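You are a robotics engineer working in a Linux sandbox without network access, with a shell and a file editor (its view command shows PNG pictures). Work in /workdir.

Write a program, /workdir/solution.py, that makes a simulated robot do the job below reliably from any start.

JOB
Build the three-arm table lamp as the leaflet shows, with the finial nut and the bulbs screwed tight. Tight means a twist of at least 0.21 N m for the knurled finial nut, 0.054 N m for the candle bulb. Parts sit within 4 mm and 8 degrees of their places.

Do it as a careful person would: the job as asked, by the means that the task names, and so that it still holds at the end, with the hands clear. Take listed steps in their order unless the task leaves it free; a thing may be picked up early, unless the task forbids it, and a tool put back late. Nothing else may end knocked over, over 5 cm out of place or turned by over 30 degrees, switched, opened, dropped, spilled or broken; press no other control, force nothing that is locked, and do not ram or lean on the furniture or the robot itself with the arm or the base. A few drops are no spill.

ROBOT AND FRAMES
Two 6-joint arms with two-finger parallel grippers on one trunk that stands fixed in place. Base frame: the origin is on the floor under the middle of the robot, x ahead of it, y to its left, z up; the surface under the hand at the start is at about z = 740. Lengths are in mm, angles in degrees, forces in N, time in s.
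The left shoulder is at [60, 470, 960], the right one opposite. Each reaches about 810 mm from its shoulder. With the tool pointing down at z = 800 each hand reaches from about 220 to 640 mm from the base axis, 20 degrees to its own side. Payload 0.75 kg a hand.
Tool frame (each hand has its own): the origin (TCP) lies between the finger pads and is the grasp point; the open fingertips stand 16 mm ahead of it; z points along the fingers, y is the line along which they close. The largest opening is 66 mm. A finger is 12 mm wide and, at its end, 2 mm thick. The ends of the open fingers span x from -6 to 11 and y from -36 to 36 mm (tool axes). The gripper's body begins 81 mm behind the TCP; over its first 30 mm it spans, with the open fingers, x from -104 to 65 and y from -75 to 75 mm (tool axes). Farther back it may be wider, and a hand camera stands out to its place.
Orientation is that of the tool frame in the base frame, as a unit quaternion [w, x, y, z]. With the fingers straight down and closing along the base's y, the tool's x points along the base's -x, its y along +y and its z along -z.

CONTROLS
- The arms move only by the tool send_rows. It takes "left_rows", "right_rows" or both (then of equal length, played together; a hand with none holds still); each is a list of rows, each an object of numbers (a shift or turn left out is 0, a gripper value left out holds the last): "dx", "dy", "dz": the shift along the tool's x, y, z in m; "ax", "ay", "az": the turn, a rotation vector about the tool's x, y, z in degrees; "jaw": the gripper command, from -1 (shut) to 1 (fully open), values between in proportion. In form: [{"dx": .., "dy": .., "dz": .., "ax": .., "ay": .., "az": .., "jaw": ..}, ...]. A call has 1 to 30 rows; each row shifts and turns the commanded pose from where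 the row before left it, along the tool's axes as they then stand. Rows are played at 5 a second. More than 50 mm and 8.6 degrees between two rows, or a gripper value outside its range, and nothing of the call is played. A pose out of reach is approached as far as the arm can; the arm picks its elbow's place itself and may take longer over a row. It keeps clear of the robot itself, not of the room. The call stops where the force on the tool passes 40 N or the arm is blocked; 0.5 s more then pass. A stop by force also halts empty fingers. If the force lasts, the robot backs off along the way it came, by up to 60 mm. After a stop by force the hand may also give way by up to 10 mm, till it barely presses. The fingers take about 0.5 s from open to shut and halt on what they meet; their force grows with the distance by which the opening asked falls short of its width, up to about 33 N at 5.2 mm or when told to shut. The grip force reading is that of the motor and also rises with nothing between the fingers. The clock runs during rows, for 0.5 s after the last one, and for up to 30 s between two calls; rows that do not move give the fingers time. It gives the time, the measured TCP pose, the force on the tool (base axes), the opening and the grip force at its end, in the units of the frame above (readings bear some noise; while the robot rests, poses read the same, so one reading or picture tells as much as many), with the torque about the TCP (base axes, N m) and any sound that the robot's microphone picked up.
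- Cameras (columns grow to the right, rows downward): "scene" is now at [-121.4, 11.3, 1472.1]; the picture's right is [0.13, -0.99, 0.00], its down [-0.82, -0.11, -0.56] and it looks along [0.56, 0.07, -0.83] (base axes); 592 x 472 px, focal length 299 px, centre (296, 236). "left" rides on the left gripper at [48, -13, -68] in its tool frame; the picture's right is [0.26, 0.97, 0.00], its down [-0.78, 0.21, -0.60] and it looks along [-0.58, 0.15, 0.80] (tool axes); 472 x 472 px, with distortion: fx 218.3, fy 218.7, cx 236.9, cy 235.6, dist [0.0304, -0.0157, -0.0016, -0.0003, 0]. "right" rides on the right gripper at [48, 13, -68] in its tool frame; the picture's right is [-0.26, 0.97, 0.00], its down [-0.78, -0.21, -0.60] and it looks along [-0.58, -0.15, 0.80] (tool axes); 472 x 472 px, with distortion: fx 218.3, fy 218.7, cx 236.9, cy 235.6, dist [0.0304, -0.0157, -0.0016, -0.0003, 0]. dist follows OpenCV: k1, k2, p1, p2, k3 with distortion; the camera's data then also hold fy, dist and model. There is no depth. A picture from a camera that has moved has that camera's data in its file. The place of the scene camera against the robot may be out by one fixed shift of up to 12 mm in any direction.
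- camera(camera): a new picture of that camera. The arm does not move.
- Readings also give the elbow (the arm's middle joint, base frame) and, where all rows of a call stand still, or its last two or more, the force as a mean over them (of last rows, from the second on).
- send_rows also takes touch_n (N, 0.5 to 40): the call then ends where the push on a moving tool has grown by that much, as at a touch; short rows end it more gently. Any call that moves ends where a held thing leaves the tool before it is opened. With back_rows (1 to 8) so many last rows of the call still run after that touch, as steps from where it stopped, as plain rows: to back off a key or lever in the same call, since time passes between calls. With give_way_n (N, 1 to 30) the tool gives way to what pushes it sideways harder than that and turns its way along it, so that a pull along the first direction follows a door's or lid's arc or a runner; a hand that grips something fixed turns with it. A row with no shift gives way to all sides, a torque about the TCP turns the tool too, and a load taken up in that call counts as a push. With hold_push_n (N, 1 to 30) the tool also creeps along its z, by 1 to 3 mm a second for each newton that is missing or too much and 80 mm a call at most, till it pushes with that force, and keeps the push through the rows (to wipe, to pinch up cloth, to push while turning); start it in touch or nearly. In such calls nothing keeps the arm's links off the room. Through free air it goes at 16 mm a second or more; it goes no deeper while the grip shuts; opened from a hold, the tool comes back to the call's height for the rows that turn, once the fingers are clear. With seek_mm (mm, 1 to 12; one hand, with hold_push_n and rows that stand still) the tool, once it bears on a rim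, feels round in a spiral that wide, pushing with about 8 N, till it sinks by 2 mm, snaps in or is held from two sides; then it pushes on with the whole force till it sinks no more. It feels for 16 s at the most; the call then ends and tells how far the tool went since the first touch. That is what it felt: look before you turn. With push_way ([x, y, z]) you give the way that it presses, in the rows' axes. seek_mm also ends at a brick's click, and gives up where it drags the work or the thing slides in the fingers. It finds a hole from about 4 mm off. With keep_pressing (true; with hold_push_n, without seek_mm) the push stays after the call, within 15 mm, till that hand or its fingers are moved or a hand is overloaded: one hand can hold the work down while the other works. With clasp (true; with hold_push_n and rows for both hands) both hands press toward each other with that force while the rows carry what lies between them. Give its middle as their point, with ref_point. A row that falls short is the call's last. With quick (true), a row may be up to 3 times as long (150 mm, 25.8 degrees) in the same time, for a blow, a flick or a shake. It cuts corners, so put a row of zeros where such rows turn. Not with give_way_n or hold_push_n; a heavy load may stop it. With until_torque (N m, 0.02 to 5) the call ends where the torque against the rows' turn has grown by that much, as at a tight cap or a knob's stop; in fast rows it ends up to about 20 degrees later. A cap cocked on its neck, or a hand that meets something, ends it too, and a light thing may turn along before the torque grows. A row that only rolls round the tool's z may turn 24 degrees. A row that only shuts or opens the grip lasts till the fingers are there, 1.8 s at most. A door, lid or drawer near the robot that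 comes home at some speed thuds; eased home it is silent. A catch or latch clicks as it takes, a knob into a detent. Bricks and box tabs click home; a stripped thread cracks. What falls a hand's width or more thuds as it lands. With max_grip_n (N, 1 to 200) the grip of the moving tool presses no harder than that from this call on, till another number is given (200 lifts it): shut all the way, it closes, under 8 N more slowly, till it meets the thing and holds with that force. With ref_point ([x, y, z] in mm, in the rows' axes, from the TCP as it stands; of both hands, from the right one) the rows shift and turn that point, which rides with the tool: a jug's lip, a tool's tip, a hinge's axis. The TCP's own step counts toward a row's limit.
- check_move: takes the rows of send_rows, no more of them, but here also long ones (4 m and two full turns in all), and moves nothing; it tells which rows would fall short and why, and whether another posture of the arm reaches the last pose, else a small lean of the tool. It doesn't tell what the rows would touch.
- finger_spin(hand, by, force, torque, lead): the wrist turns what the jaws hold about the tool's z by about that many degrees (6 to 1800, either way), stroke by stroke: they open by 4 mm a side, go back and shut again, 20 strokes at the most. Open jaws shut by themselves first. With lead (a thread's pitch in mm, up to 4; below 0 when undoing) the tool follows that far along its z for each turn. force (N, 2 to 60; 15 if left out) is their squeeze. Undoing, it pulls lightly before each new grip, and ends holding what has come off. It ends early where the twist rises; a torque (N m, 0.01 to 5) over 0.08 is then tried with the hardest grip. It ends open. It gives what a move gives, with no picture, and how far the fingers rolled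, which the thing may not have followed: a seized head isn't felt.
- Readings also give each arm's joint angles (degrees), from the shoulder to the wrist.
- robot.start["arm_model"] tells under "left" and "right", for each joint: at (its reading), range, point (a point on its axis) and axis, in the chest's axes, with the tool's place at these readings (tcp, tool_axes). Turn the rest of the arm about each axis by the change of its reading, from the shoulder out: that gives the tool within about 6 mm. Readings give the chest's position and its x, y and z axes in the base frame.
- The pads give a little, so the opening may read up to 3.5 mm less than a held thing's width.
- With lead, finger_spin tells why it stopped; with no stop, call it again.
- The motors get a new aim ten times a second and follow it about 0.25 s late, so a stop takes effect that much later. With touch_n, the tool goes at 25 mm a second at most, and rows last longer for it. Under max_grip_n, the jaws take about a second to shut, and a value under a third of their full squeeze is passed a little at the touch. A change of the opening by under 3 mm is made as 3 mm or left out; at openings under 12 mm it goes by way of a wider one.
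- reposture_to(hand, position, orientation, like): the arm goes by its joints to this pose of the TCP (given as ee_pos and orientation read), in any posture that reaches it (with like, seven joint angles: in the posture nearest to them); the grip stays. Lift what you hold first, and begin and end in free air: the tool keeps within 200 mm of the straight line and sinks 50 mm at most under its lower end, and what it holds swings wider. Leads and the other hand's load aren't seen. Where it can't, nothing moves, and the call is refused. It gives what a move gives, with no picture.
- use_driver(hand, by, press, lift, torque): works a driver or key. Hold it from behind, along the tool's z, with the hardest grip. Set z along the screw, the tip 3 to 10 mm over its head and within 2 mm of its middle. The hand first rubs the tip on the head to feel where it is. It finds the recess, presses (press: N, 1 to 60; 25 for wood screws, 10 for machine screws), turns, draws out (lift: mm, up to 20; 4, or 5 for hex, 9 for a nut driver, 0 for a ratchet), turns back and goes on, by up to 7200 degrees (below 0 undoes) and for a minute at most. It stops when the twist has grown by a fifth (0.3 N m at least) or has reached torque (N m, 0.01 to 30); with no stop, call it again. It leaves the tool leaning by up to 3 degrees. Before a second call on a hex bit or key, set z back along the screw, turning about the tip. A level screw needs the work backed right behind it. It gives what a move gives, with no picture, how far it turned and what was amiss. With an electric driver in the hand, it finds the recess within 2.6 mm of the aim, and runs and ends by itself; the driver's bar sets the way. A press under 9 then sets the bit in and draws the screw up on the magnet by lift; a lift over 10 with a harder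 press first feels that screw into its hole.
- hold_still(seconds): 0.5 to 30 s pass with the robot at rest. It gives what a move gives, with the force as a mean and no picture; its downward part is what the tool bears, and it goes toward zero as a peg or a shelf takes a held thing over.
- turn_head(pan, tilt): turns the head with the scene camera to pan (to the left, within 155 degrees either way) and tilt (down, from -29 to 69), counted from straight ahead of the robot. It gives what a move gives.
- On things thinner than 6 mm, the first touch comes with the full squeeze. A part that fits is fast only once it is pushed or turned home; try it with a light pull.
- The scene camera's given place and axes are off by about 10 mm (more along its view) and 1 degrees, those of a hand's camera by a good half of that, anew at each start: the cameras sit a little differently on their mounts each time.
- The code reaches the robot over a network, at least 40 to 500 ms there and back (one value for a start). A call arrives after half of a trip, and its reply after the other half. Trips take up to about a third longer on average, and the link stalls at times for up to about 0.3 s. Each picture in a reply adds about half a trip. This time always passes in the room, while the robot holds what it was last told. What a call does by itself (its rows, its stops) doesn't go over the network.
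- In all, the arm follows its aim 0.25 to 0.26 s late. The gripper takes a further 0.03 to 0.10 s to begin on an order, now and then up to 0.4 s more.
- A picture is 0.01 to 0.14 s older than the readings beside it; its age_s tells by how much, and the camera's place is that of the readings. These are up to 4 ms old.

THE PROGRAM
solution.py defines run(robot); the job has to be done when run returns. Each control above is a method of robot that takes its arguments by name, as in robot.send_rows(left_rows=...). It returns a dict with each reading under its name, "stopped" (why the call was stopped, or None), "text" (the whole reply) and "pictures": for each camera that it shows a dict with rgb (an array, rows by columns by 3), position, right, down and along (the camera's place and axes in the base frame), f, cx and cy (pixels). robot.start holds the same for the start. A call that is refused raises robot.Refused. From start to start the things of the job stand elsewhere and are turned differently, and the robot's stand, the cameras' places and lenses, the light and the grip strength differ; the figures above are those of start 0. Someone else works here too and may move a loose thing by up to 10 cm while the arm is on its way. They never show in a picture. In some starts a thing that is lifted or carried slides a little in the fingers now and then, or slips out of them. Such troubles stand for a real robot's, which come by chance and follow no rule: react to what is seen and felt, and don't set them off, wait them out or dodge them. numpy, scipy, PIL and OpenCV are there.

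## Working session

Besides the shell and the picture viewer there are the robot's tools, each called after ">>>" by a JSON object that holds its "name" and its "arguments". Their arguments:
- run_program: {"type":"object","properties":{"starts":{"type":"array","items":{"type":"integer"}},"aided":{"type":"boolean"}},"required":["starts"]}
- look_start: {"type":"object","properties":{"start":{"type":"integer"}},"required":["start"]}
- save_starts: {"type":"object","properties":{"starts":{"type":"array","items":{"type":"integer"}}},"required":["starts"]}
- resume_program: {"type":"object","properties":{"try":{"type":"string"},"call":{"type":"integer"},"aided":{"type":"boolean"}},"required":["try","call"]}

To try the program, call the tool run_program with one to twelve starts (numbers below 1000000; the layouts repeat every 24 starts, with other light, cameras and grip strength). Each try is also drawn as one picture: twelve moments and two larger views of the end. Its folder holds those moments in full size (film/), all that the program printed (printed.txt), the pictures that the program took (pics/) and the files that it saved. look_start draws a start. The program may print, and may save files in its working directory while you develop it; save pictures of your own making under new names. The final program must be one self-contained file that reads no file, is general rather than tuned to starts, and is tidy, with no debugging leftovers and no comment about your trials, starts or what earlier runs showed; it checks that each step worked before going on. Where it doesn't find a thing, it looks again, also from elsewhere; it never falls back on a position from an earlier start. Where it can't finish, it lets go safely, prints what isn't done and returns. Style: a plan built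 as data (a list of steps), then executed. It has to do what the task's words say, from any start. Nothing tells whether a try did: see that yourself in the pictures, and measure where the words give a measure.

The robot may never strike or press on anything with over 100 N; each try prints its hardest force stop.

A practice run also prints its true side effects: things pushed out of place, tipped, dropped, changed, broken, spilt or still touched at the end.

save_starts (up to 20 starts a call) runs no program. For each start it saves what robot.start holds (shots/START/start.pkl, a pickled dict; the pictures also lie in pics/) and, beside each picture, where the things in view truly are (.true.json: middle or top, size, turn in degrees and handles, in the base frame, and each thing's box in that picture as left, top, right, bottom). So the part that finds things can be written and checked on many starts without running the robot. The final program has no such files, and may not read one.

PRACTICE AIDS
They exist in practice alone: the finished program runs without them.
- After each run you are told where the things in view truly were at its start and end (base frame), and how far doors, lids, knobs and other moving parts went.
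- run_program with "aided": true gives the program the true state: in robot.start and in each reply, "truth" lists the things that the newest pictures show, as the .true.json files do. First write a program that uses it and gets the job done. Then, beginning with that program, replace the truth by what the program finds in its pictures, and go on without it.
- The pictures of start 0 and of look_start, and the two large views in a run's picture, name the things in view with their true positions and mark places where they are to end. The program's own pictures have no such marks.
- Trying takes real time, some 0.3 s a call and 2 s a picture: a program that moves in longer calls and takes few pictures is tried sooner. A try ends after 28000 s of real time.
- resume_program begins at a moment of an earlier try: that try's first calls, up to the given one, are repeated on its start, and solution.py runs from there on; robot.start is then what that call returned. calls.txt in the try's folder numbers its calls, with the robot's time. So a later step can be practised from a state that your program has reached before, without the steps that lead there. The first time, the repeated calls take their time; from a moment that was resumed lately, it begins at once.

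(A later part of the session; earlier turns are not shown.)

```bash
cd /workdir/dev; ls -la . src; wc -l src/*; cat src/00_head.py src/10_geometry.py src/20_arm.py src/25_shapes.py
```

```text
.:
total 122552
drwxr-xr-x 5 agent agent     4096 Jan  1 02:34 .
drwxr-xr-x 7 agent agent     4096 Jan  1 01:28 ..
-rw-r--r-- 1 agent agent   987566 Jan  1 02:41 a.png
-rw-r--r-- 1 agent agent   824209 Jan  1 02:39 b.png
-rw-r--r-- 1 agent agent 35279652 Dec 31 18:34 ba0.pkl
-rw-r--r-- 1 agent agent 35268533 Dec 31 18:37 ba1.pkl
-rw-r--r-- 1 agent agent     4891 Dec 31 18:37 ba1.txt
-rw-r--r-- 1 agent agent 35250475 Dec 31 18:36 ba2.pkl
-rw-r--r-- 1 agent agent     4885 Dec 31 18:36 ba2.txt
-rw-r--r-- 1 agent agent  3058700 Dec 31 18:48 c.png
-rw-r--r-- 1 agent agent      930 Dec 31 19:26 cal0.pkl
-rw-r--r-- 1 agent agent    23724 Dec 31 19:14 cal_006_start0.pkl
-rw-r--r-- 1 agent agent    11148 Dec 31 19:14 cal_007_start0.pkl
-rw-r--r-- 1 agent agent    10404 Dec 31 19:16 cal_007_start10.pkl
-rw-r--r-- 1 agent agent    10764 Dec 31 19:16 cal_007_start13.pkl
-rw-r--r-- 1 agent agent    10668 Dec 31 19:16 cal_007_start14.pkl
-rw-r--r-- 1 agent agent    10908 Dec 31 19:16 cal_007_start19.pkl
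-rw-r--r-- 1 agent agent     8268 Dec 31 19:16 cal_007_start20.pkl
-rw-r--r-- 1 agent agent    11124 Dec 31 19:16 cal_007_start21.pkl
-rw-r--r-- 1 agent agent     9756 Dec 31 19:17 cal_007_start23.pkl
-rw-r--r-- 1 agent agent     9252 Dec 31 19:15 cal_007_start3.pkl
-rw-r--r-- 1 agent agent     9948 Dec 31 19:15 cal_007_start5.pkl
-rw-r--r-- 1 agent agent     9612 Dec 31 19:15 cal_007_start6.pkl
-rw-r--r-- 1 agent agent     9204 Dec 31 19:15 cal_007_start9.pkl
-rw-r--r-- 1 agent agent     3621 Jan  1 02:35 found_0.pkl
-rw-r--r-- 1 agent agent     3621 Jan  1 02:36 found_10.pkl
-rw-r--r-- 1 agent agent     3621 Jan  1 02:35 found_13.pkl
-rw-r--r-- 1 agent agent     3621 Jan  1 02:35 found_14.pkl
-rw-r--r-- 1 agent agent     3621 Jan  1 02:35 found_19.pkl
-rw-r--r-- 1 agent agent     3621 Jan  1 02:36 found_20.pkl
-rw-r--r-- 1 agent agent     3621 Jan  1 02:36 found_21.pkl
-rw-r--r-- 1 agent agent     3621 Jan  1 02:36 found_23.pkl
-rw-r--r-- 1 agent agent     3621 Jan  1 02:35 found_3.pkl
-rw-r--r-- 1 agent agent     3621 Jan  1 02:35 found_5.pkl
-rw-r--r-- 1 agent agent     3621 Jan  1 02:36 found_6.pkl
-rw-r--r-- 1 agent agent     3621 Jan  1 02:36 found_9.pkl
-rw-r--r-- 1 agent agent    20274 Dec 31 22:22 harness.py
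-rw-r--r-- 1 agent agent      521 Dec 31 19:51 last.py
-rw-r--r-- 1 agent agent     3326 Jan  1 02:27 lib.py
-rw-r--r-- 1 agent agent  2902910 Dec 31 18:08 m0.png
-rw-r--r-- 1 agent agent  2876970 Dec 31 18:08 m1.png
-rw-r--r-- 1 agent agent     1708 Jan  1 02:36 o1.txt
-rw-r--r-- 1 agent agent     1715 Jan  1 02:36 o2.txt
drwxr-xr-x 2 agent agent     4096 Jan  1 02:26 old
-rw-r--r-- 1 agent agent   223539 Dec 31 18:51 poses.pkl
-rw-r--r-- 1 agent agent  3931530 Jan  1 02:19 sam.pkl
-rw-r--r-- 1 agent agent      795 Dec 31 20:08 seq.pkl
drwxr-xr-x 2 agent agent     4096 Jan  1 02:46 src
drwxr-xr-x 2 agent agent     4096 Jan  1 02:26 src_old
-rw-r--r-- 1 agent agent   146070 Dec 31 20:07 state_b.pkl
-rw-r--r-- 1 agent agent   146070 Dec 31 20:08 state_c.pkl
-rw-r--r-- 1 agent agent   146107 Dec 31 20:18 state_d.pkl
-rw-r--r-- 1 agent agent   146107 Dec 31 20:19 state_e.pkl
-rw-r--r-- 1 agent agent   146107 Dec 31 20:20 state_f.pkl
-rw-r--r-- 1 agent agent   146179 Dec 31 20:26 state_g.pkl
-rw-r--r-- 1 agent agent   146145 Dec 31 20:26 state_h.pkl
-rw-r--r-- 1 agent agent   146145 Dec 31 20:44 state_j.pkl
-rw-r--r-- 1 agent agent   146145 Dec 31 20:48 state_k.pkl
-rw-r--r-- 1 agent agent   145973 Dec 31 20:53 state_l.pkl
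-rw-r--r-- 1 agent agent   146007 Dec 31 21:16 state_m.pkl
-rw-r--r-- 1 agent agent   145973 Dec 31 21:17 state_n.pkl
-rw-r--r-- 1 agent agent   146016 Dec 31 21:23 state_o.pkl
-rw-r--r-- 1 agent agent   146087 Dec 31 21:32 state_p.pkl
-rw-r--r-- 1 agent agent   146221 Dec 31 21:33 state_q.pkl
-rw-r--r-- 1 agent agent   146258 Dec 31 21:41 state_r.pkl
-rw-r--r-- 1 agent agent   146087 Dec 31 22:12 state_s.pkl
-rw-r--r-- 1 agent agent   146041 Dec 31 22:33 state_t.pkl
-rw-r--r-- 1 agent agent   146075 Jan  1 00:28 state_u.pkl
-rw-r--r-- 1 agent agent   146075 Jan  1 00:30 state_v.pkl
-rw-r--r-- 1 agent agent   146294 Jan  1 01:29 state_w.pkl
-rw-r--r-- 1 agent agent   146121 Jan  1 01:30 state_x.pkl
-rw-r--r-- 1 agent agent   146158 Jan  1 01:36 state_y.pkl
-rw-r--r-- 1 agent agent      717 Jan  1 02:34 t1.py
-rw-r--r-- 1 agent agent      621 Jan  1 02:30 t2.py
-rw-r--r-- 1 agent agent      733 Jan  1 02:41 t3.py
-rw-r--r-- 1 agent agent   305539 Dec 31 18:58 tr_006_start0.pkl
-rw-r--r-- 1 agent agent   272867 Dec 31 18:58 tr_006_start1.pkl
-rw-r--r-- 1 agent agent   263267 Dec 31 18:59 tr_006_start2.pkl
-rw-r--r-- 1 agent agent    82019 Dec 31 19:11 tr_007_start0.pkl
-rw-r--r-- 1 agent agent    74691 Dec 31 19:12 tr_007_start14.pkl
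-rw-r--r-- 1 agent agent    64474 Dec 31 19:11 tr_007_start3.pkl
-rw-r--r-- 1 agent agent    70531 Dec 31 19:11 tr_007_start5.pkl

src:
total 100
drwxr-xr-x 2 agent agent  4096 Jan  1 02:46 .
drwxr-xr-x 5 agent agent  4096 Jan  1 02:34 ..
-rw-r--r-- 1 agent agent   492 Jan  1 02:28 00_head.py
-rw-r--r-- 1 agent agent  1822 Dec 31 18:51 10_geometry.py
-rw-r--r-- 1 agent agent  4509 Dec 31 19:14 20_arm.py
-rw-r--r-- 1 agent agent 12870 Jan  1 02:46 25_shapes.py
-rw-r--r-- 1 agent agent  5092 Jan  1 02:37 30_view.py
-rw-r--r-- 1 agent agent  6718 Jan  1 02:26 35_calibrate.py
-rw-r--r-- 1 agent agent  5537 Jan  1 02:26 40_fit.py
-rw-r--r-- 1 agent agent  8370 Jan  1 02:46 42_find.py
-rw-r--r-- 1 agent agent  6719 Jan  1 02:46 45_room.py
-rw-r--r-- 1 agent agent  5164 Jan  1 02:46 50_hand.py
-rw-r--r-- 1 agent agent  6505 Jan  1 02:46 55_grasp.py
   20 src/00_head.py
   62 src/10_geometry.py
   85 src/20_arm.py
  258 src/25_shapes.py
   87 src/30_view.py
  119 src/35_calibrate.py
  102 src/40_fit.py
  150 src/42_find.py
  136 src/45_room.py
  106 src/50_hand.py
  137 src/55_grasp.py
 1262 total
"""Builds the three-arm table lamp.  Lengths are in mm, angles in degrees, poses are 4x4 matrices."""
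import itertools
import math
from collections import Counter
from dataclasses import dataclass, field

import cv2
import numpy as np
from scipy import ndimage
from scipy.spatial import ConvexHull, cKDTree
from scipy.spatial.transform import Rotation

cv2.setNumThreads(1)
X, Y, Z = 0, 1, 2
UP = np.array([0.0, 0.0, 1.0])


class Trouble(Exception):
    """A step did not work as meant."""


# ------------------------------------------------------------------ geometry

def spin(axis, degrees):
    """The pose (or poses) turned about one of the axes."""
    angle = np.radians(degrees)
    T = np.tile(np.eye(4), np.shape(angle) + (1, 1))
    i, j = (axis + 1) % 3, (axis + 2) % 3
    T[..., i, i] = T[..., j, j] = np.cos(angle)
    T[..., j, i], T[..., i, j] = np.sin(angle), -np.sin(angle)
    return T


def shift(x, y=None, z=None):
    """The pose (or poses) shifted by a vector, or by three numbers."""
    vector = np.asarray(x, float) if y is None else np.stack(np.broadcast_arrays(x, y, z), -1)
    T = np.tile(np.eye(4), vector.shape[:-1] + (1, 1))
    T[..., :3, 3] = vector
    return T


def from_step(step):
    """The pose for six numbers: a shift and a rotation vector."""
    step = np.asarray(step, float)
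    T = shift(step[..., :3])
    T[..., :3, :3] = Rotation.from_rotvec(step[..., 3:], degrees=True).as_matrix()
    return T


def to_step(T):
    return np.concatenate([T[..., :3, 3], Rotation.from_matrix(T[..., :3, :3]).as_rotvec(degrees=True)], -1)


def inverse(T):
    return np.linalg.inv(T)


def carried(T, points):
    """Points of a frame, as seen from outside it."""
    return np.asarray(points, float) @ np.swapaxes(T[..., :3, :3], -1, -2) + (
        T[..., None, :3, 3] if np.ndim(points) > 1 else T[..., :3, 3])


def length(vector):
    return np.linalg.norm(vector, axis=-1)


def unit(vector):
    return np.asarray(vector, float) / np.maximum(length(vector), 1e-9)[..., None]


def angle_between(a, b):
    return np.degrees(np.arccos(np.clip(np.sum(unit(a) * unit(b), -1), -1, 1)))


def bearing(vector):
    return np.degrees(np.arctan2(vector[..., Y], vector[..., X]))


def wrapped(degrees, period=360.0):
    return (degrees + period / 2) % period - period / 2


# ------------------------------------------------------------------ the arms

UPPER_ARM, FOREARM, HAND, CRANK = 305.94, 300.0, 199.7, 11.31
JOINT_RANGE = np.array([[-100, -70, 22, -150, 12, -168], [110, 66, 170, 150, 121, 168]], float)
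FLANGE_TO_TOOL = shift(HAND, 0, 0) @ spin(Y, 90)

# A finger's cross sections in the tool frame: z, x from and to, y from and to beyond half the opening.
FINGER = np.array([[16.3, -1.5, 8.4, 0, 2.1], [0, -6.5, 12, 1, 7.5], [-20, -13.8, 16.2, 3.1, 17.4],
                   [-40, -21.6, 21, 5.4, 24.2], [-50, -26, 28.5, 6, 25.5], [-80, -28, 29, 6, 27]])


def finger_walls(upper, lower):
    """The planes round the finger between two cross sections, as normals and offsets."""
    slope = (upper - lower)[1:] / (upper[0] - lower[0])
    normals = np.array([[-1, 0, slope[0]], [1, 0, -slope[1]], [0, -1, slope[2]], [0, 1, -slope[3]], UP, -UP])
    offsets = np.r_[upper[1:] * [-1, 1, -1, 1] + normals[:4, Z] * upper[0], upper[0], -lower[0]]
    return normals, offsets


FINGER_WALLS = [finger_walls(*pair) for pair in zip(FINGER, FINGER[1:])]


class Arm:
    """One arm's kinematics.  The motors' readings are off; `errors` holds what the calibration found."""

    # Spread of the errors: six joint offsets, the camera's shift and turn, the arm's shift and lean on its stand.
    SPREAD = np.array([2, 0.5, 0.5, 4, 4, 4, 6, 6, 6, 0.35, 0.35, 0.35, 2.5, 2.5, 2.5, 0.35, 0.35])

    def __init__(self, side):
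        self.side = side
        mirror = 1 if side == "right" else -1
        self.shoulder = np.array([60.0, -470.0 * mirror, 960.0])
        self.signs = np.array([mirror, 1, 1, mirror, 1, mirror])
        self.given_mount = shift(47.6, 12.7 * mirror, -67.6) @ spin(Z, 15 * mirror) @ spin(Y, -36.8) @ spin(Z, 90)
        self.errors, self.balance = np.zeros(len(self.SPREAD)), np.ones(3, np.float32)
        self.level = np.eye(4)

    def links(self, joints):
        """Frames of the shoulder, elbow, wrist and tool at these joint angles."""
        a = np.moveaxis(np.asarray(joints, float) * self.signs, -1, 0)
        shoulder = shift(self.shoulder) @ spin(Z, a[0]) @ spin(Y, a[1] + CRANK)
        elbow = shoulder @ shift(0, 0, UPPER_ARM) @ spin(Y, a[2] - CRANK - 90)
        wrist = elbow @ shift(FOREARM, 0, 0) @ spin(X, a[3])
        return shoulder, elbow, wrist, wrist @ spin(Y, a[4]) @ spin(X, a[5]) @ FLANGE_TO_TOOL

    def forward(self, joints):
        return self.links(joints)[3]

    def backward(self, T):
        """Joint angles for tool poses, wrist bent downward; NaN where they are out of reach."""
        wrist = T[..., :3, 3] - HAND * T[..., :3, Z] - self.shoulder
        span = length(wrist)
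        with np.errstate(invalid="ignore"):
            rise = np.degrees(np.arccos((UPPER_ARM ** 2 + span ** 2 - FOREARM ** 2) / (2 * UPPER_ARM * span)))
            bend = np.degrees(np.arccos((UPPER_ARM ** 2 + FOREARM ** 2 - span ** 2) / (2 * UPPER_ARM * FOREARM)))
        q1, q2, q3 = bearing(wrist), angle_between(wrist, UP) - rise - CRANK, 180 - bend + CRANK
        M = spin(Y, 90 - q2 - q3) @ spin(Z, -q1) @ T @ spin(Y, -90)
        q4, q6 = np.arctan2(M[..., 1, 0], -M[..., 2, 0]), np.arctan2(M[..., 0, 1], M[..., 0, 2])
        q5 = np.arccos(np.clip(M[..., 0, 0], -1, 1))
        return np.stack([q1, q2, q3, *np.degrees([q4, q5, q6])], -1) * self.signs

    def stand(self, errors):
        """Takes poses from where the arm believes them to where they are."""
        lean = spin(X, errors[..., 15]) @ spin(Y, errors[..., 16])
        return self.level @ shift(self.shoulder + errors[..., 12:15]) @ lean @ shift(-self.shoulder)

    def tool(self, joints):
        """Where the tool truly is at these readings."""
        return self.stand(self.errors) @ self.forward(joints + self.errors[:6])

    def joints_for(self, T):
        """The readings at which the tool truly has these poses; NaN beyond the joints' range."""
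        joints = self.backward(inverse(self.stand(self.errors)) @ T) - self.errors[:6]
        fits = ((joints >= JOINT_RANGE[0]) & (joints <= JOINT_RANGE[1])).all(-1)
        return np.where(fits[..., None], joints, np.nan)

    def mount(self, errors):
        """The camera's pose in the tool frame."""
        askew = spin(X, errors[..., 9]) @ spin(Y, errors[..., 10]) @ spin(Z, errors[..., 11])
        return shift(errors[..., 6:9]) @ self.given_mount @ askew

    def camera(self, joints, errors):
        return self.stand(errors) @ self.forward(joints + errors[..., :6]) @ self.mount(errors)


# ------------------------------------------------------------------ shapes of the parts

NOTHING, BRASS, BLUE, PINK, WHITE, BLACK, STEEL, WOOD, FELT, CLOTH, STUFFS = range(11)
MAT_TOP, TABLE_TOP = 749.0, 740.0
WORK_SPACE = (190, -600), (810, 660)


class Lathe:
    """A turned body about z.  Its outline is a list of (radius, height), from the bottom round the outside."""

    def __init__(self, stuff, outline, at=(0, 0, 0)):
        self.stuff, self.outline, self.at = stuff, np.array(outline, float), np.array(at, float)
        self.low = self.outline[:, 1].min() - 1
        corners = np.round((self.outline - [0, self.low]) * 4 * 16 - 8).astype(np.int32)
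        self.section = np.zeros(tuple(corners.max(0)[::-1] // 16 + 4), np.uint8)
        cv2.fillPoly(self.section, [corners], 1, shift=4)
        self.filled = np.maximum.accumulate(self.section[:, ::-1], 1)[:, ::-1]
        self.runs = np.roll(self.outline, -1, 0) - self.outline
        self.sharp = angle_between(self.runs, np.roll(self.runs, 1, 0)) > 40

    def cell(self, points):
        points = points - self.at
        return (np.clip((points[..., Z] - self.low) * 4, 0, self.section.shape[0] - 1).astype(int),
                np.minimum(np.hypot(points[..., X], points[..., Y]) * 4, self.section.shape[1] - 1).astype(int))

    def holds(self, points):
        return self.section[self.cell(points)] > 0

    def wraps(self, points):
        return self.filled[self.cell(points)] > 0

    def along_outline(self, spacing):
        """Radius, height and the outline's direction at evenly spaced places."""
        reach = np.r_[0, np.cumsum(length(self.runs))]
        at = np.arange(spacing / 2, reach[-1], spacing)
        run = np.searchsorted(reach, at) - 1
        way = unit(self.runs)[run]
        return *(self.outline[run] + way * (at - reach[run])[:, None]).T, way

    def ring(self, radius, height, angle):
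        return np.stack(np.broadcast_arrays(radius * np.cos(angle), radius * np.sin(angle), height), -1) + self.at

    def edges(self, eye, spacing):
        """Points on the lines that may show from this eye, and the lines' directions."""
        eye = eye - self.at
        radius, height, way = self.along_outline(spacing)
        with np.errstate(all="ignore"):
            grazing = (radius + way[:, 0] * (eye[Z] - height) / way[:, 1]) / np.hypot(eye[X], eye[Y])
        rim = (np.abs(grazing) < 1) & (radius > 0.5)
        lines = []
        for side in (-1, 1):
            angle = math.atan2(eye[Y], eye[X]) + side * np.arccos(grazing[rim])
            lines.append((self.ring(radius[rim], height[rim], angle), self.ring(*way[rim].T, angle) - self.at))
        for k in np.flatnonzero(self.outline[:, 0] > 0):
            radius, height = self.outline[k]
            angle = np.linspace(0, 2 * np.pi, max(10, int(2 * np.pi * radius / spacing)), endpoint=False)
            if not self.sharp[k]:
                outward = eye[X] * np.cos(angle) + eye[Y] * np.sin(angle) - radius
                before, after = (outward * run[1] - (eye[Z] - height) * run[0] for run in self.runs[[k - 1, k]])
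                angle = angle[before * after < 0]
            lines.append((self.ring(radius, height, angle), self.ring(1, 0, angle + np.pi / 2) - self.at))
        return lines

    def skin(self, spacing):
        radius, height, _ = self.along_outline(spacing)
        return np.vstack([self.ring(r, h, np.linspace(0, 2 * np.pi, int(2 * np.pi * r / spacing) + 1, endpoint=False))
                          for r, h in [*zip(radius, height), *self.outline[self.sharp]]])


class Block:
    """A box between two corners; of NOTHING, it is a hole in what was listed before it."""

    def __init__(self, stuff, low, high, turn=0.0):
        self.stuff, self.box, self.turn = stuff, np.array([low, high], float), spin(Z, turn)[:3, :3]

    def holds(self, points):
        points = points @ self.turn
        return ((points >= self.box[0]) & (points <= self.box[1])).all(-1)

    wraps = holds

    def edges(self, eye, spacing):
        lines = []
        for axis, one, other in itertools.product(range(3), (0, 1), (0, 1)):
            count = max(3, int((self.box[1, axis] - self.box[0, axis]) / spacing))
            points = np.linspace(*self.box, 2 * count + 1)[1::2]
            points[:, axis - 1], points[:, axis - 2] = self.box[one, axis - 1], self.box[other, axis - 2]
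            lines.append((points @ self.turn.T, np.tile(self.turn[:, axis], (count, 1))))
        return lines

    def skin(self, spacing):
        spans = [np.linspace(low, high, int((high - low) / spacing) + 2) for low, high in self.box.T]
        points = np.stack(np.meshgrid(*spans), -1).reshape(-1, 3)
        return points[((points == self.box[0]) | (points == self.box[1])).any(1)] @ self.turn.T


class Tube:
    """A round bar that is bent in the plane of x and z, along a list of (x, z)."""

    def __init__(self, stuff, radius, bends):
        self.stuff, self.radius, self.bends = stuff, radius, np.insert(np.array(bends, float), Y, 0, 1)
        self.core = self.middle(2.0)[0]

    def middle(self, spacing):
        runs = np.diff(self.bends, axis=0)
        reach = np.r_[0, np.cumsum(length(runs))]
        at = np.arange(spacing / 2, reach[-1], spacing)
        run = np.searchsorted(reach, at) - 1
        return self.bends[run] + unit(runs)[run] * (at - reach[run])[:, None], unit(runs)[run]

    def holds(self, points):
        held = np.abs(points[..., Y]) < self.radius
        near = points[held]
        squares = np.sum(near ** 2, 1)[:, None] - 2 * near @ self.core.T + np.sum(self.core ** 2, 1)
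        held[held] = (squares < self.radius ** 2).any(1)
        return held

    wraps = holds

    def edges(self, eye, spacing):
        points, way = self.middle(spacing)
        across = unit(np.cross(way, eye - points)) * self.radius
        return [(points + across, way), (points - across, way)]

    def skin(self, spacing):
        points, way = self.middle(spacing)
        ways = [np.cross(way, [0, 1, 0]), np.array([0, 1.0, 0])]
        return np.vstack([points + self.radius * (ways[0] * math.cos(a) + ways[1] * math.sin(a))
                          for a in np.arange(8) * np.pi / 4])


class Shape:
    """A part's shape, made of bodies."""

    def __init__(self, *bodies):
        self.bodies = bodies
        self.skin = np.vstack([body.skin(2.5) for body in bodies if body.stuff])
        self.box = np.array([self.skin.min(0) - 0.05, self.skin.max(0) + 0.05])
        self.middle, self.reach = self.box.mean(0), length(self.box[1] - self.box[0]) / 2
        self.stuff = max(bodies, key=lambda body: len(body.skin(4))).stuff

    def stuff_at(self, points):
        stuff = np.zeros(points.shape[:-1], np.uint8)
        for body in self.bodies:
            stuff[body.holds(points)] = body.stuff
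        return stuff

    def wraps(self, points):
        """Whether the points lie in the shape or in one of its hollows."""
        return np.any([body.wraps(points) for body in self.bodies if body.stuff], 0)

    def meets(self, eye, targets):
        """What the lines from the eye through the targets meet first, and at what distance."""
        ways = unit(targets - eye)
        with np.errstate(all="ignore"):
            walls = (self.box[:, None] - eye) / ways
        first, last = np.maximum(walls.min(0).max(1), 0), walls.max(0).min(1)
        stuff, distance = np.zeros(len(ways), np.uint8), np.full(len(ways), np.inf)
        crossing = np.flatnonzero(first < last)
        if len(crossing):
            steps = np.linspace(first[crossing], last[crossing], min(90, int((last - first).max() / 0.9) + 2), axis=1)
            met = self.stuff_at(eye + ways[crossing, None] * steps[..., None])
            hit = (np.arange(len(crossing)), (met > 0).argmax(1))
            stuff[crossing], distance[crossing] = met[hit], np.where(met[hit] > 0, steps[hit], np.inf)
        return stuff, distance

    def edges(self, eye, spacing):
        """The lines that show from this eye: points, the way across each line, and the stuff on either side."""
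        points, ways = map(np.vstack, zip(*[line for body in self.bodies for line in body.edges(eye, spacing)]))
        sight = unit(points - eye)
        across = np.cross(sight, ways)
        plain = length(across) > 0.2
        points, across = points[plain], unit(across[plain])
        stuff, distance = self.meets(eye, np.vstack([points - 0.7 * across, points + 0.7 * across]))
        stuff, behind = stuff.reshape(2, -1).T, distance.reshape(2, -1).T - length(points - eye)[:, None]
        shown = (behind.max(1) > -1.5) & (behind.min(1) < 4) & ((behind.min(1) > -4) | (behind.max(1) > 4))
        return points[shown], across[shown], stuff[shown]


def bored(bore, *outline):
    """An outline closed through a bore of this radius."""
    return [(bore, outline[0][1]), *outline, (bore, outline[-1][1])]


SHAPES = {
    "foot": Shape(Lathe(WHITE, bored(0, (66, 0), (66, 18))),
                  Lathe(BRASS, bored(0, (32, 18), (32, 19), (21, 30), (17.4, 30), (17.4, 36))),
                  Lathe(STEEL, bored(0, (3.7, 36), (3.7, 160)))),
    "stem": Shape(Lathe(BRASS, bored(4, (14.3, 0), (14.3, 4.7), (12, 6), (19, 11), (20.6, 18), (18.5, 25.9),
                                     (11.3, 30.7), (13.2, 33.4), (13.2, 36)))),
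    "bead": Shape(Lathe(BLUE, bored(4, (12, 0), (16.6, 4.4), (19.2, 10), (20.2, 15), (19.6, 21), (17, 25.6),
                                    (12.5, 30)))),
    "hub": Shape(Lathe(BRASS, bored(4, (27.4, 0), (27.4, 26))),
                 *[Block(NOTHING, (13.9, -4.1, 4), (22.1, 4.1, 26), turn) for turn in (0, 120, 240)]),
    "arm": Shape(Block(BRASS, (-3.85, -3.85, -19.3), (3.85, 3.85, 0)), Block(BRASS, (-5, -5.5, 0), (11.4, 5.5, 7)),
                 Block(BRASS, (-2.5, -2.5, -20.8), (2.5, 2.5, -19.3)),
                 Tube(BRASS, 3.5, [(11.4, 3.4), (21.2, 3.4), (29.8, -4.3), (35.7, -17), (45, -27), (61.4, -29),
                                   (75, -22.6), (81.2, -10), (82, -2.8)]),
                 Lathe(BRASS, bored(0, (4, -2.8), (15.7, 7.1), (15.7, 10)), (82, 0, 0)),
                 Lathe(BLACK, [(0, 10), (10, 10), (10, 44), (7.2, 44), (7.2, 31), (0, 31)], (82, 0, 0))),
    "cover": Shape(Lathe(BRASS, bored(4, (23.5, 0), (23.5, 7.8), (18.2, 10), (10, 13), (6, 14.2)))),
    "nut": Shape(Lathe(BRASS, bored(0, (14, 0), (14, 10), (11.8, 10), (6.3, 15), (8.7, 19.5), (6.5, 24.5), (1.8, 32)))),
    "pan": Shape(Lathe(BRASS, [(11, 0), (25.8, 0), (29.2, 2), (29.2, 11.6), (25.8, 11.6), (25.8, 3.4), (11, 3.4)])),
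    "sleeve": Shape(Lathe(WHITE, bored(11, (14.5, 0), (14.5, 28)))),
    "bulb": Shape(Lathe(STEEL, bored(0, (3.2, 0), (5.6, 3.3), (5.6, 13.8))),
                  Lathe(WHITE, bored(0, (8.8, 13.8), (15.7, 28.2), (16.9, 36.3), (15.9, 45.5), (11.5, 57.5),
                                     (5.6, 66.9), (1.8, 70.2)))),
    "shade": Shape(Lathe(PINK, [(19, 0), (21.5, 0), (25.5, 12), (27.3, 28), (27, 52), (28.8, 67.5), (26.3, 67.5),
                                (24.5, 52), (24.8, 28), (23, 12)])),
    "rack": Shape(Block(WOOD, (-11, -11, 0), (11, 11, 45)), Block(WOOD, (53, -9, 0), (69, 9, 14)),
                  Lathe(WOOD, bored(6.2, (16, 0), (16, 16)), (170.3, 10.2, 0))),
}

# How many of each there are, and the tilts at which they can come to rest.
COUNTS = dict(foot=1, stem=1, bead=1, hub=1, arm=3, cover=1, nut=1, pan=3, sleeve=3, bulb=3, shade=3)
RESTS = dict(foot=[0], stem=[0, 70, 115, 180], bead=[0, 90], hub=[0, 90, 180], arm=[0], cover=[0, 180], nut=[0, 115],
             pan=[0, 180], sleeve=[0, 90], bulb=[0, 72, 100], shade=[0, 88, 180])
RACK_TOP = 796.0


@dataclass(eq=False)
class Part:
    kind: str
    seat: np.ndarray        # its pose on its host
    host: object = None     # the part it is mounted on, the hand that holds it, or None if it lies loose
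    support: float = 0.0    # how well the pictures bore it out when it was found
    lost: bool = False
    tight: bool = False

    @property
    def shape(self):
        return SHAPES[self.kind]

    @property
    def pose(self):
        return self.seat if self.host is None else self.host.pose @ self.seat

    @property
    def middle(self):
        return carried(self.pose, self.shape.middle)

    @property
    def skin(self):
        return carried(self.pose, self.shape.skin)

    def put(self, pose, host):
        self.seat, self.host = pose if host is None else inverse(host.pose) @ pose, host

    def move(self, motion):
        self.put(motion @ self.pose, self.host)

    def overlaps(self, other):
        """Whether the two could not both be there."""
        if length(self.middle - other.middle) > self.shape.reach + other.shape.reach:
            return False
        return any(np.mean(b.shape.wraps(carried(inverse(b.pose), a.skin[::5]))) > 0.15
                   for a, b in ((self, other), (other, self)))
```

```bash
cd /workdir/dev; cat src/30_view.py src/35_calibrate.py src/40_fit.py
```

```text
# ------------------------------------------------------------------ pictures

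class View:
    """A picture from a hand's camera, with the arm's readings at that moment."""

    def __init__(self, arm, picture, joints, opening):
        self.arm, self.joints, self.opening = arm, joints, opening
        self.rgb = np.ascontiguousarray(picture["rgb"], np.uint8)
        self.focal = np.array([picture["f"], picture.get("fy", picture["f"])], float)
        self.centre = np.array([picture["cx"], picture["cy"]], float) - 0.5
        self.distortion = np.array(picture.get("dist", np.zeros(5)), float)
        self.size = np.array(self.rgb.shape[1::-1])
        self.place()

    def place(self):
        self.tool = self.arm.tool(self.joints)
        self.camera = self.arm.camera(self.joints, self.arm.errors)
        self.eye, self.fingers = self.camera[:3, 3], None

    def pixels(self, points):
        """Where points of the room lie in the picture; far outside if they are behind the camera."""
        local = (points - self.eye) @ self.camera[:3, :3]
        x, y = np.moveaxis(local[..., :2] / np.maximum(local[..., 2:], 1e-3), -1, 0)
        k1, k2, p1, p2, _ = self.distortion
        r2 = np.minimum(x * x + y * y, 2.5)
        scale = 1 + k1 * r2 + k2 * r2 * r2
        bent = np.stack([x * scale + 2 * p1 * x * y + p2 * (r2 + 2 * x * x),
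                         y * scale + 2 * p2 * x * y + p1 * (r2 + 2 * y * y)], -1)
        return np.where((local[..., 2:] > 5) & (r2[..., None] < 2.5), bent * self.focal + self.centre, -1e3)

    def slopes(self, pixels):
        """The lines of sight through pixels, as x and y per unit of depth in the camera's frame."""
        matrix = np.array([[self.focal[0], 0, self.centre[0]], [0, self.focal[1], self.centre[1]], [0, 0, 1]])
        return cv2.undistortPoints(np.asarray(pixels, float).reshape(-1, 1, 2), matrix, self.distortion)[:, 0]

    def rays(self, pixels):
        slopes = self.slopes(pixels)
        return unit(np.c_[slopes, np.ones(len(slopes))] @ self.camera[:3, :3].T)

    def hand_distance(self):
        """For every fourth pixel, how far away the hand's own fingers are; infinite where they don't show."""
        if self.fingers is None:
            grid = np.stack(np.meshgrid(*[np.arange(0, size + 3, 4) for size in self.size]), -1)
            rays = self.rays(grid) @ self.tool[:3, :3]
            eye, nearest = carried(inverse(self.tool), self.eye), np.full(len(rays), np.inf)
            for side, (normals, offsets) in itertools.product((1, -1), FINGER_WALLS):
                mirror = np.array([1, side, 1])
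                room = offsets + 0.9 - normals @ (eye * mirror - [0, self.opening / 2, 0])
                speed = (rays * mirror) @ normals.T + 1e-12
                first, last = np.where(speed < 0, room / speed, 0).max(1), np.where(speed > 0, room / speed, 1e3).min(1)
                nearest = np.where(first < last, np.minimum(nearest, first), nearest)
            self.fingers = cv2.erode(nearest.reshape(grid.shape[:2]).astype(np.float32), np.ones((2, 2)), anchor=(0, 0))
        return self.fingers

    def shows(self, pixels, distance=np.inf):
        """Whether something at these pixels, so far away, is in the picture and not behind a finger."""
        inside = ((pixels > 2) & (pixels < self.size - 3)).all(-1)
        cell = np.where(inside[..., None], pixels // 4, 0).astype(int)
        return inside & (self.hand_distance()[cell[..., 1], cell[..., 0]] >= distance)

    def colours(self, pixels):
        """Red, green and blue at a table of pixels."""
        return cv2.remap(self.rgb, pixels.astype(np.float32), None, cv2.INTER_LINEAR) * self.arm.balance


def ramp(value, zero, one):
    return np.clip((value - zero) / (one - zero), 0, 1)


def stuff_map(rgb):
    """For each colour in a table, how well it fits each kind of stuff."""
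    hue, saturation, value = np.moveaxis(cv2.cvtColor(rgb / np.float32(255), cv2.COLOR_RGB2HSV), -1, 0)
    red = (hue + 180) % 360 - 180
    yellow = ramp(hue, 28, 36) * ramp(hue, 80, 66)
    fits = np.zeros((STUFFS,) + hue.shape, np.float32)
    fits[FELT] = ramp(hue, 75, 95) * ramp(hue, 170, 158) * ramp(saturation, 0.07, 0.13)
    fits[BRASS] = yellow * np.maximum(ramp(saturation + (hue - 42) * 0.022, 0.56, 0.7), ramp(value, 0.85, 0.95))
    fits[BRASS] = np.maximum(fits[BRASS], 0.8 * ramp(value, 0.82, 0.92) * ramp(hue, 150, 100))
    fits[BLUE] = ramp(hue, 186, 194) * ramp(hue, 240, 225) * ramp(saturation, 0.15, 0.3)
    fits[PINK] = ramp(red, -50, -35) * ramp(red, 22, 12) * ramp(saturation, 0.08, 0.16) * ramp(value, 0.08, 0.15)
    fits[CLOTH] = ramp(hue, 158, 168) * ramp(hue, 315, 300) * ramp(saturation, 0.15, 0.28)
    fits[WHITE] = ramp(saturation, 0.42, 0.3) * ramp(value, 0.15, 0.28) * np.prod(1 - fits[[FELT, PINK, CLOTH]], 0)
    fits[BLACK] = ramp(value, 0.33, 0.2) * ramp(saturation * value, 0.07, 0.04)
    fits[STEEL] = ramp(saturation, 0.45, 0.3) * (1 - 0.7 * fits[FELT])
    fits[WOOD] = ramp(hue, 20, 26) * ramp(hue, 48, 42) * ramp(saturation, 0.25, 0.35) * ramp(saturation, 0.85, 0.72)
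    return fits

# ------------------------------------------------------------------ calibration

def find_tracks(views):
    """Spots that show in several pictures: rows of (picture, spot, slope x, slope y)."""
    sift, spots = cv2.SIFT_create(700, contrastThreshold=0.01), []
    for view in views:
        own = [other.rgb.max(2) for other in views if other.arm is view.arm]
        fingers = cv2.dilate((np.median(own, 0) < 55).astype(np.uint8), np.ones((11, 11), np.uint8))
        keys, marks = sift.detectAndCompute(cv2.cvtColor(view.rgb, cv2.COLOR_RGB2GRAY), 1 - fingers)
        spots.append((view.slopes(np.array([key.pt for key in keys]) - 0.25), unit(np.sqrt(marks)).astype(np.float32)))
    parent = {}

    def root(item):
        while parent.setdefault(item, item) != item:
            item = parent[item]
        return item

    for i, j in itertools.combinations(range(len(views)), 2):
        likeness = spots[i][1] @ spots[j][1].T
        best, second = np.argsort(-likeness, 1)[:, :2].T
        own = np.arange(len(best))
        clear = (1 - likeness[own, best] < 0.6 * (1 - likeness[own, second])) & (likeness.argmax(0)[best] == own)
        own, best = own[clear], best[clear]
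        if len(own) < 12:
            continue
        _, agree = cv2.findEssentialMat(spots[i][0][own], spots[j][0][best], np.eye(3), cv2.RANSAC, 0.99,
                                        0.8 / views[i].focal[0], 40)
        if agree is not None and agree.sum() >= max(11, len(own) / 3):
            for a, b in np.c_[own, best][agree[:, 0] > 0]:
                parent[root((i, a))] = root((j, b))
    groups = {}
    for item in list(parent):
        groups.setdefault(root(item), []).append(item)
    tracks = [group for group in groups.values() if 3 <= len(group) == len({i for i, _ in group})]
    return np.array([(i, number, *spots[i][0][k]) for number, track in enumerate(tracks) for i, k in track])


def summed(index, values, count):
    total = np.zeros((count,) + values.shape[1:])
    np.add.at(total, index, values)
    return total


WOBBLE = np.array([0.1, 0.1, 0.1, 0.02, 0.02, 0.02])     # how far a single picture's pose may be off besides


def calibrate(arms, views):
    """Finds the arms' errors from a set of overlapping pictures.  Returns the spots' places in the room."""
    tracks = find_tracks(views)
    shot, spot, seen = tracks[:, 0].astype(int), tracks[:, 1].astype(int), tracks[:, 2:]
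    count, size, spots = len(views), len(Arm.SPREAD), spot.max() + 1
    spread = np.r_[np.tile(Arm.SPREAD, len(arms)), np.tile(WOBBLE, count)]
    unknown = np.zeros(len(spread))
    points = None
    for round_ in range(22):
        cameras, chain = np.zeros((count, 4, 4)), np.zeros((count, 6, len(unknown)))
        for i, view in enumerate(views):
            own, wobble = arms.index(view.arm) * size, len(arms) * size + 6 * i
            tried = unknown[own:own + size] + 0.01 * np.vstack([np.zeros(size), np.eye(size)])
            poses = view.arm.camera(view.joints, tried)
            chain[i, :, own:own + size] = to_step(inverse(poses[0]) @ poses[1:]).T / 0.01
            chain[i, :, wobble:wobble + 6] = np.eye(6)
            cameras[i] = poses[0] @ from_step(unknown[wobble:wobble + 6])
        turns, eyes = cameras[shot, :3, :3], cameras[shot, :3, 3]
        if points is None or round_ in (4, 8):
            rays = unit(np.einsum("nij,nj->ni", turns, np.c_[seen, np.ones(len(seen))]))
            across = np.eye(3) - rays[:, :, None] * rays[:, None]
            normal = summed(spot, across, spots) + 1e-6 * np.eye(3)
            points = np.linalg.solve(normal, summed(spot, across @ eyes[..., None], spots))[..., 0]
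            usable = (np.linalg.eigvalsh(normal)[:, 0] > 0.01)[spot]
        local = np.einsum("nji,nj->ni", turns, points[spot] - eyes)
        depth = np.maximum(local[:, 2:], 30)
        miss = (local[:, :2] / depth - seen) * views[0].focal[0]
        tolerance = max(0.35, 10 * 0.7 ** round_)
        weight = usable * (local[:, 2] > 30) / (1 + (length(miss) / tolerance) ** 2) / tolerance ** 2
        by_local = np.concatenate([np.tile(np.eye(2), (len(miss), 1, 1)), -(local[:, :2] / depth)[..., None]], 2)
        by_local *= (views[0].focal[0] / depth)[..., None]
        by_pose = np.concatenate([-by_local, np.radians(np.cross(by_local, local[:, None]))], 2)
        by_point = by_local @ turns.transpose(0, 2, 1)
        pose_t, point_t = (part.transpose(0, 2, 1) * weight[:, None, None] for part in (by_pose, by_point))
        loose = np.linalg.inv(summed(spot, point_t @ by_point, spots) + 1e-6 * np.eye(3))
        pull = summed(spot, point_t @ miss[..., None], spots)
        link = np.zeros((spots, count, 6, 3))
        link[spot, shot] = pose_t @ by_point
        link = link.reshape(spots, -1, 3)
        eased = link @ loose
        stiffness = -np.tensordot(eased, link, ([0, 2], [0, 2]))
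        for i, block in enumerate(summed(shot, pose_t @ by_pose, count)):
            stiffness[6 * i:6 * i + 6, 6 * i:6 * i + 6] += block
        slope = summed(shot, pose_t @ miss[..., None], count).ravel() - (eased @ pull).sum(0)[:, 0]
        chain = chain.reshape(6 * count, -1)
        information = chain.T @ stiffness @ chain + np.diag(spread ** -2.0)
        change = -np.linalg.solve(information, chain.T @ slope + unknown / spread ** 2)
        unknown += change
        points -= (loose @ (pull + ((chain @ change) @ link)[..., None]))[..., 0]
    for k, arm in enumerate(arms):
        arm.errors = unknown[k * size:(k + 1) * size]
    for view in views:
        view.place()
    return points[np.bincount(spot[usable & (length(miss) < 1)], minlength=spots) >= 3]


def balance_colours(arm, views):
    """Takes out the camera's colour cast, by the green of the mat."""
    pixels = np.vstack([view.rgb[::4, ::4] for view in views if view.arm is arm])
    hue, saturation, value = np.moveaxis(cv2.cvtColor(pixels, cv2.COLOR_RGB2HSV), -1, 0)
    green = np.median(pixels[(hue > 40) & (hue < 80) & (saturation > 35) & (value > 60)], 0)
    arm.balance = (np.array([0.83, 1, 0.82]) * 120 / green).astype(np.float32)


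def levelling(points, heights, tolerances):
    """The motion that brings most of the points to their heights; each tolerance leaves out more of the rest."""
    middle = points.mean(0)
    terms, plane = np.c_[np.ones(len(points)), (points - middle)[:, :2]], np.zeros(3)
    for tolerance in tolerances:
        weighted = terms.T / (1 + ((heights - points[:, Z] - terms @ plane) / tolerance) ** 2) ** 2
        plane = np.linalg.solve(weighted @ terms + np.diag([0, 1e3, 1e3]), weighted @ (heights - points[:, Z]))
    return shift(middle) @ from_step([0, 0, plane[0], *np.degrees([plane[2], -plane[1]]), 0]) @ shift(-middle)


# ------------------------------------------------------------------ measuring parts in pictures

@dataclass
class Lines:
    """Points on the lines of some parts that should show in one view."""
    view: View
    points: np.ndarray
    normals: np.ndarray     # across the lines, in the picture
    stuff: np.ndarray       # before and beyond each line


def hidden(eye, points, shape, pose):
    """Which of the points a shape hides from the eye."""
    ways, to_middle = points - eye, carried(pose, shape.middle) - eye
    behind = length(np.cross(unit(ways), to_middle)) < shape.reach
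    if behind.any():
        back = inverse(pose)
        behind[behind] = shape.meets(carried(back, eye), carried(back, points[behind]))[1] < length(ways[behind]) - 1
    return behind


def sight(view, placed, others):
    """The lines that a view should show of the placed shapes, which the others may hide."""
    found = []
    for shape, pose in placed:
        eye = carried(inverse(pose), view.eye)
        points, across, stuff = shape.edges(eye, max(2.5 * length(eye - shape.middle) / view.focal[0], 2.5))
        found.append((carried(pose, points), across @ pose[:3, :3].T, stuff, np.full(len(points), len(found))))
    points, across, stuff, owner = map(np.concatenate, zip(*found))
    pixels = view.pixels(points)
    along = unit(view.pixels(points + 0.5 * np.cross(across, unit(points - view.eye))) - pixels)
    normals = along[:, ::-1] * [1, -1]
    normals *= np.sign(np.sum(normals * (view.pixels(points + 0.5 * across) - pixels), 1))[:, None]
    shown = view.shows(pixels, length(points - view.eye))
    for k, (shape, pose) in enumerate([*placed, *others]):
        at_risk = shown & (owner != k)
        shown[at_risk] = ~hidden(view.eye, points[at_risk], shape, pose)
    return Lines(view, points[shown], normals[shown], stuff[shown])


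def find_edges(lines, pixels, reach):
    """Searches across each line: the offsets of the edges met, in pixels, and how well each fits the line."""
    offsets = np.arange(-reach - 2.0, reach + 2.1, 0.5)
    across = pixels[:, None] + offsets[:, None] * lines.normals[:, None]
    along = lines.normals[:, None, ::-1] * [1, -1]
    strips = [lines.view.colours(across + side * along) for side in (-1, 0, 1)]
    middle = sum(strips) / 3
    rise = length(middle[:, 5:-3] - middle[:, 3:-5])
    sideways = length(strips[2] - strips[0])[:, 4:-4] / 2
    before, at, after = rise[:, :-2], rise[:, 1:-1], rise[:, 2:]
    peak = (at > before) & (at >= after)
    places = offsets[5:-5] + 0.25 * np.where(peak, (after - before) / np.maximum(2 * at - before - after, 1e-6), 0)
    worth = peak * ramp(at, 2, 9) * ramp(sideways[:, 1:-1] / (at + 1e-6), 0.9, 0.45) * (0.75 + 0.25 * ramp(at, 9, 40))
    fits = stuff_map(middle)
    for side, (own, far) in enumerate([(slice(2, -8), slice(8, -2)), (slice(8, -2), slice(2, -8))]):
        stuff, outline = lines.stuff[:, side], (lines.stuff[:, 1 - side] == NOTHING)[:, None]
        match = fits[stuff, np.arange(len(pixels))]
        worth *= np.where(stuff[:, None] == NOTHING, 1, np.where(
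            outline, (0.3 + 0.7 * match[:, own]) * (1 - 0.5 * match[:, far]), 0.7 + 0.3 * match[:, own]))
    return places, worth


@dataclass
class Fit:
    motion: np.ndarray      # from where the parts were thought to be to where they are seen
    support: float          # the share of their lines that were met by fitting edges
    count: int              # how many points on their lines were in sight


def fit(parts, views, axes, spread, others=(), reaches=(5, 2.5, 1.2)):
    """Moves parts as one till their lines lie on edges in the pictures.

    They may be off by `spread` along and about the `axes`.  `reaches` tells how far, in pixels, each round searches.
    """
    spread, step, back = np.maximum(spread, 1e-3), np.zeros(6), inverse(axes)
    others, sighted = [(part.shape, part.pose) for part in others], None
    for reach in reaches:
        nudged = axes @ from_step(step + 0.05 * np.vstack([np.zeros(6), np.eye(6)])) @ back
        if sighted is None or length(to_step(back @ inverse(sighted) @ nudged[0] @ axes)) > 2.5:
            sighted = nudged[0]
            seen = [sight(view, [(part.shape, sighted @ part.pose) for part in parts], others) for view in views]
            seen = [lines for lines in seen if len(lines.points) > 3]
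        if not seen:
            return Fit(np.eye(4), 0.0, 0)
        found = []
        for lines in seen:
            pixels = lines.view.pixels(carried(nudged @ inverse(sighted), lines.points))
            found.append((np.sum((pixels[1:] - pixels[0]) * lines.normals, -1).T / 0.05,
                          *find_edges(lines, pixels[0], reach + 1.5), lines.stuff))
        slopes, places, worth, stuff = map(np.vstack, zip(*found))
        change = np.zeros(6)
        for width in np.geomspace(reach, max(0.45, reach / 3.5), 6):
            miss = places - (slopes @ change)[:, None]
            pull = worth * np.exp(-0.5 * (miss / width) ** 2)
            pull /= (pull.sum(1, keepdims=True) + 0.25) * (2 * width) ** 2
            information = slopes.T @ (slopes * pull.sum(1, keepdims=True)) + np.diag(spread ** -2.0)
            change += np.linalg.solve(information, slopes.T @ (pull * miss).sum(1) - (step + change) / spread ** 2)
        step += change
    met = (worth * np.exp(-0.5 * ((places - (slopes @ change)[:, None]) / 0.8) ** 2)).max(1)
    return Fit(axes @ from_step(step) @ back, np.average(met, weights=np.where(stuff.min(1) == NOTHING, 1, 0.4)), len(met))
```

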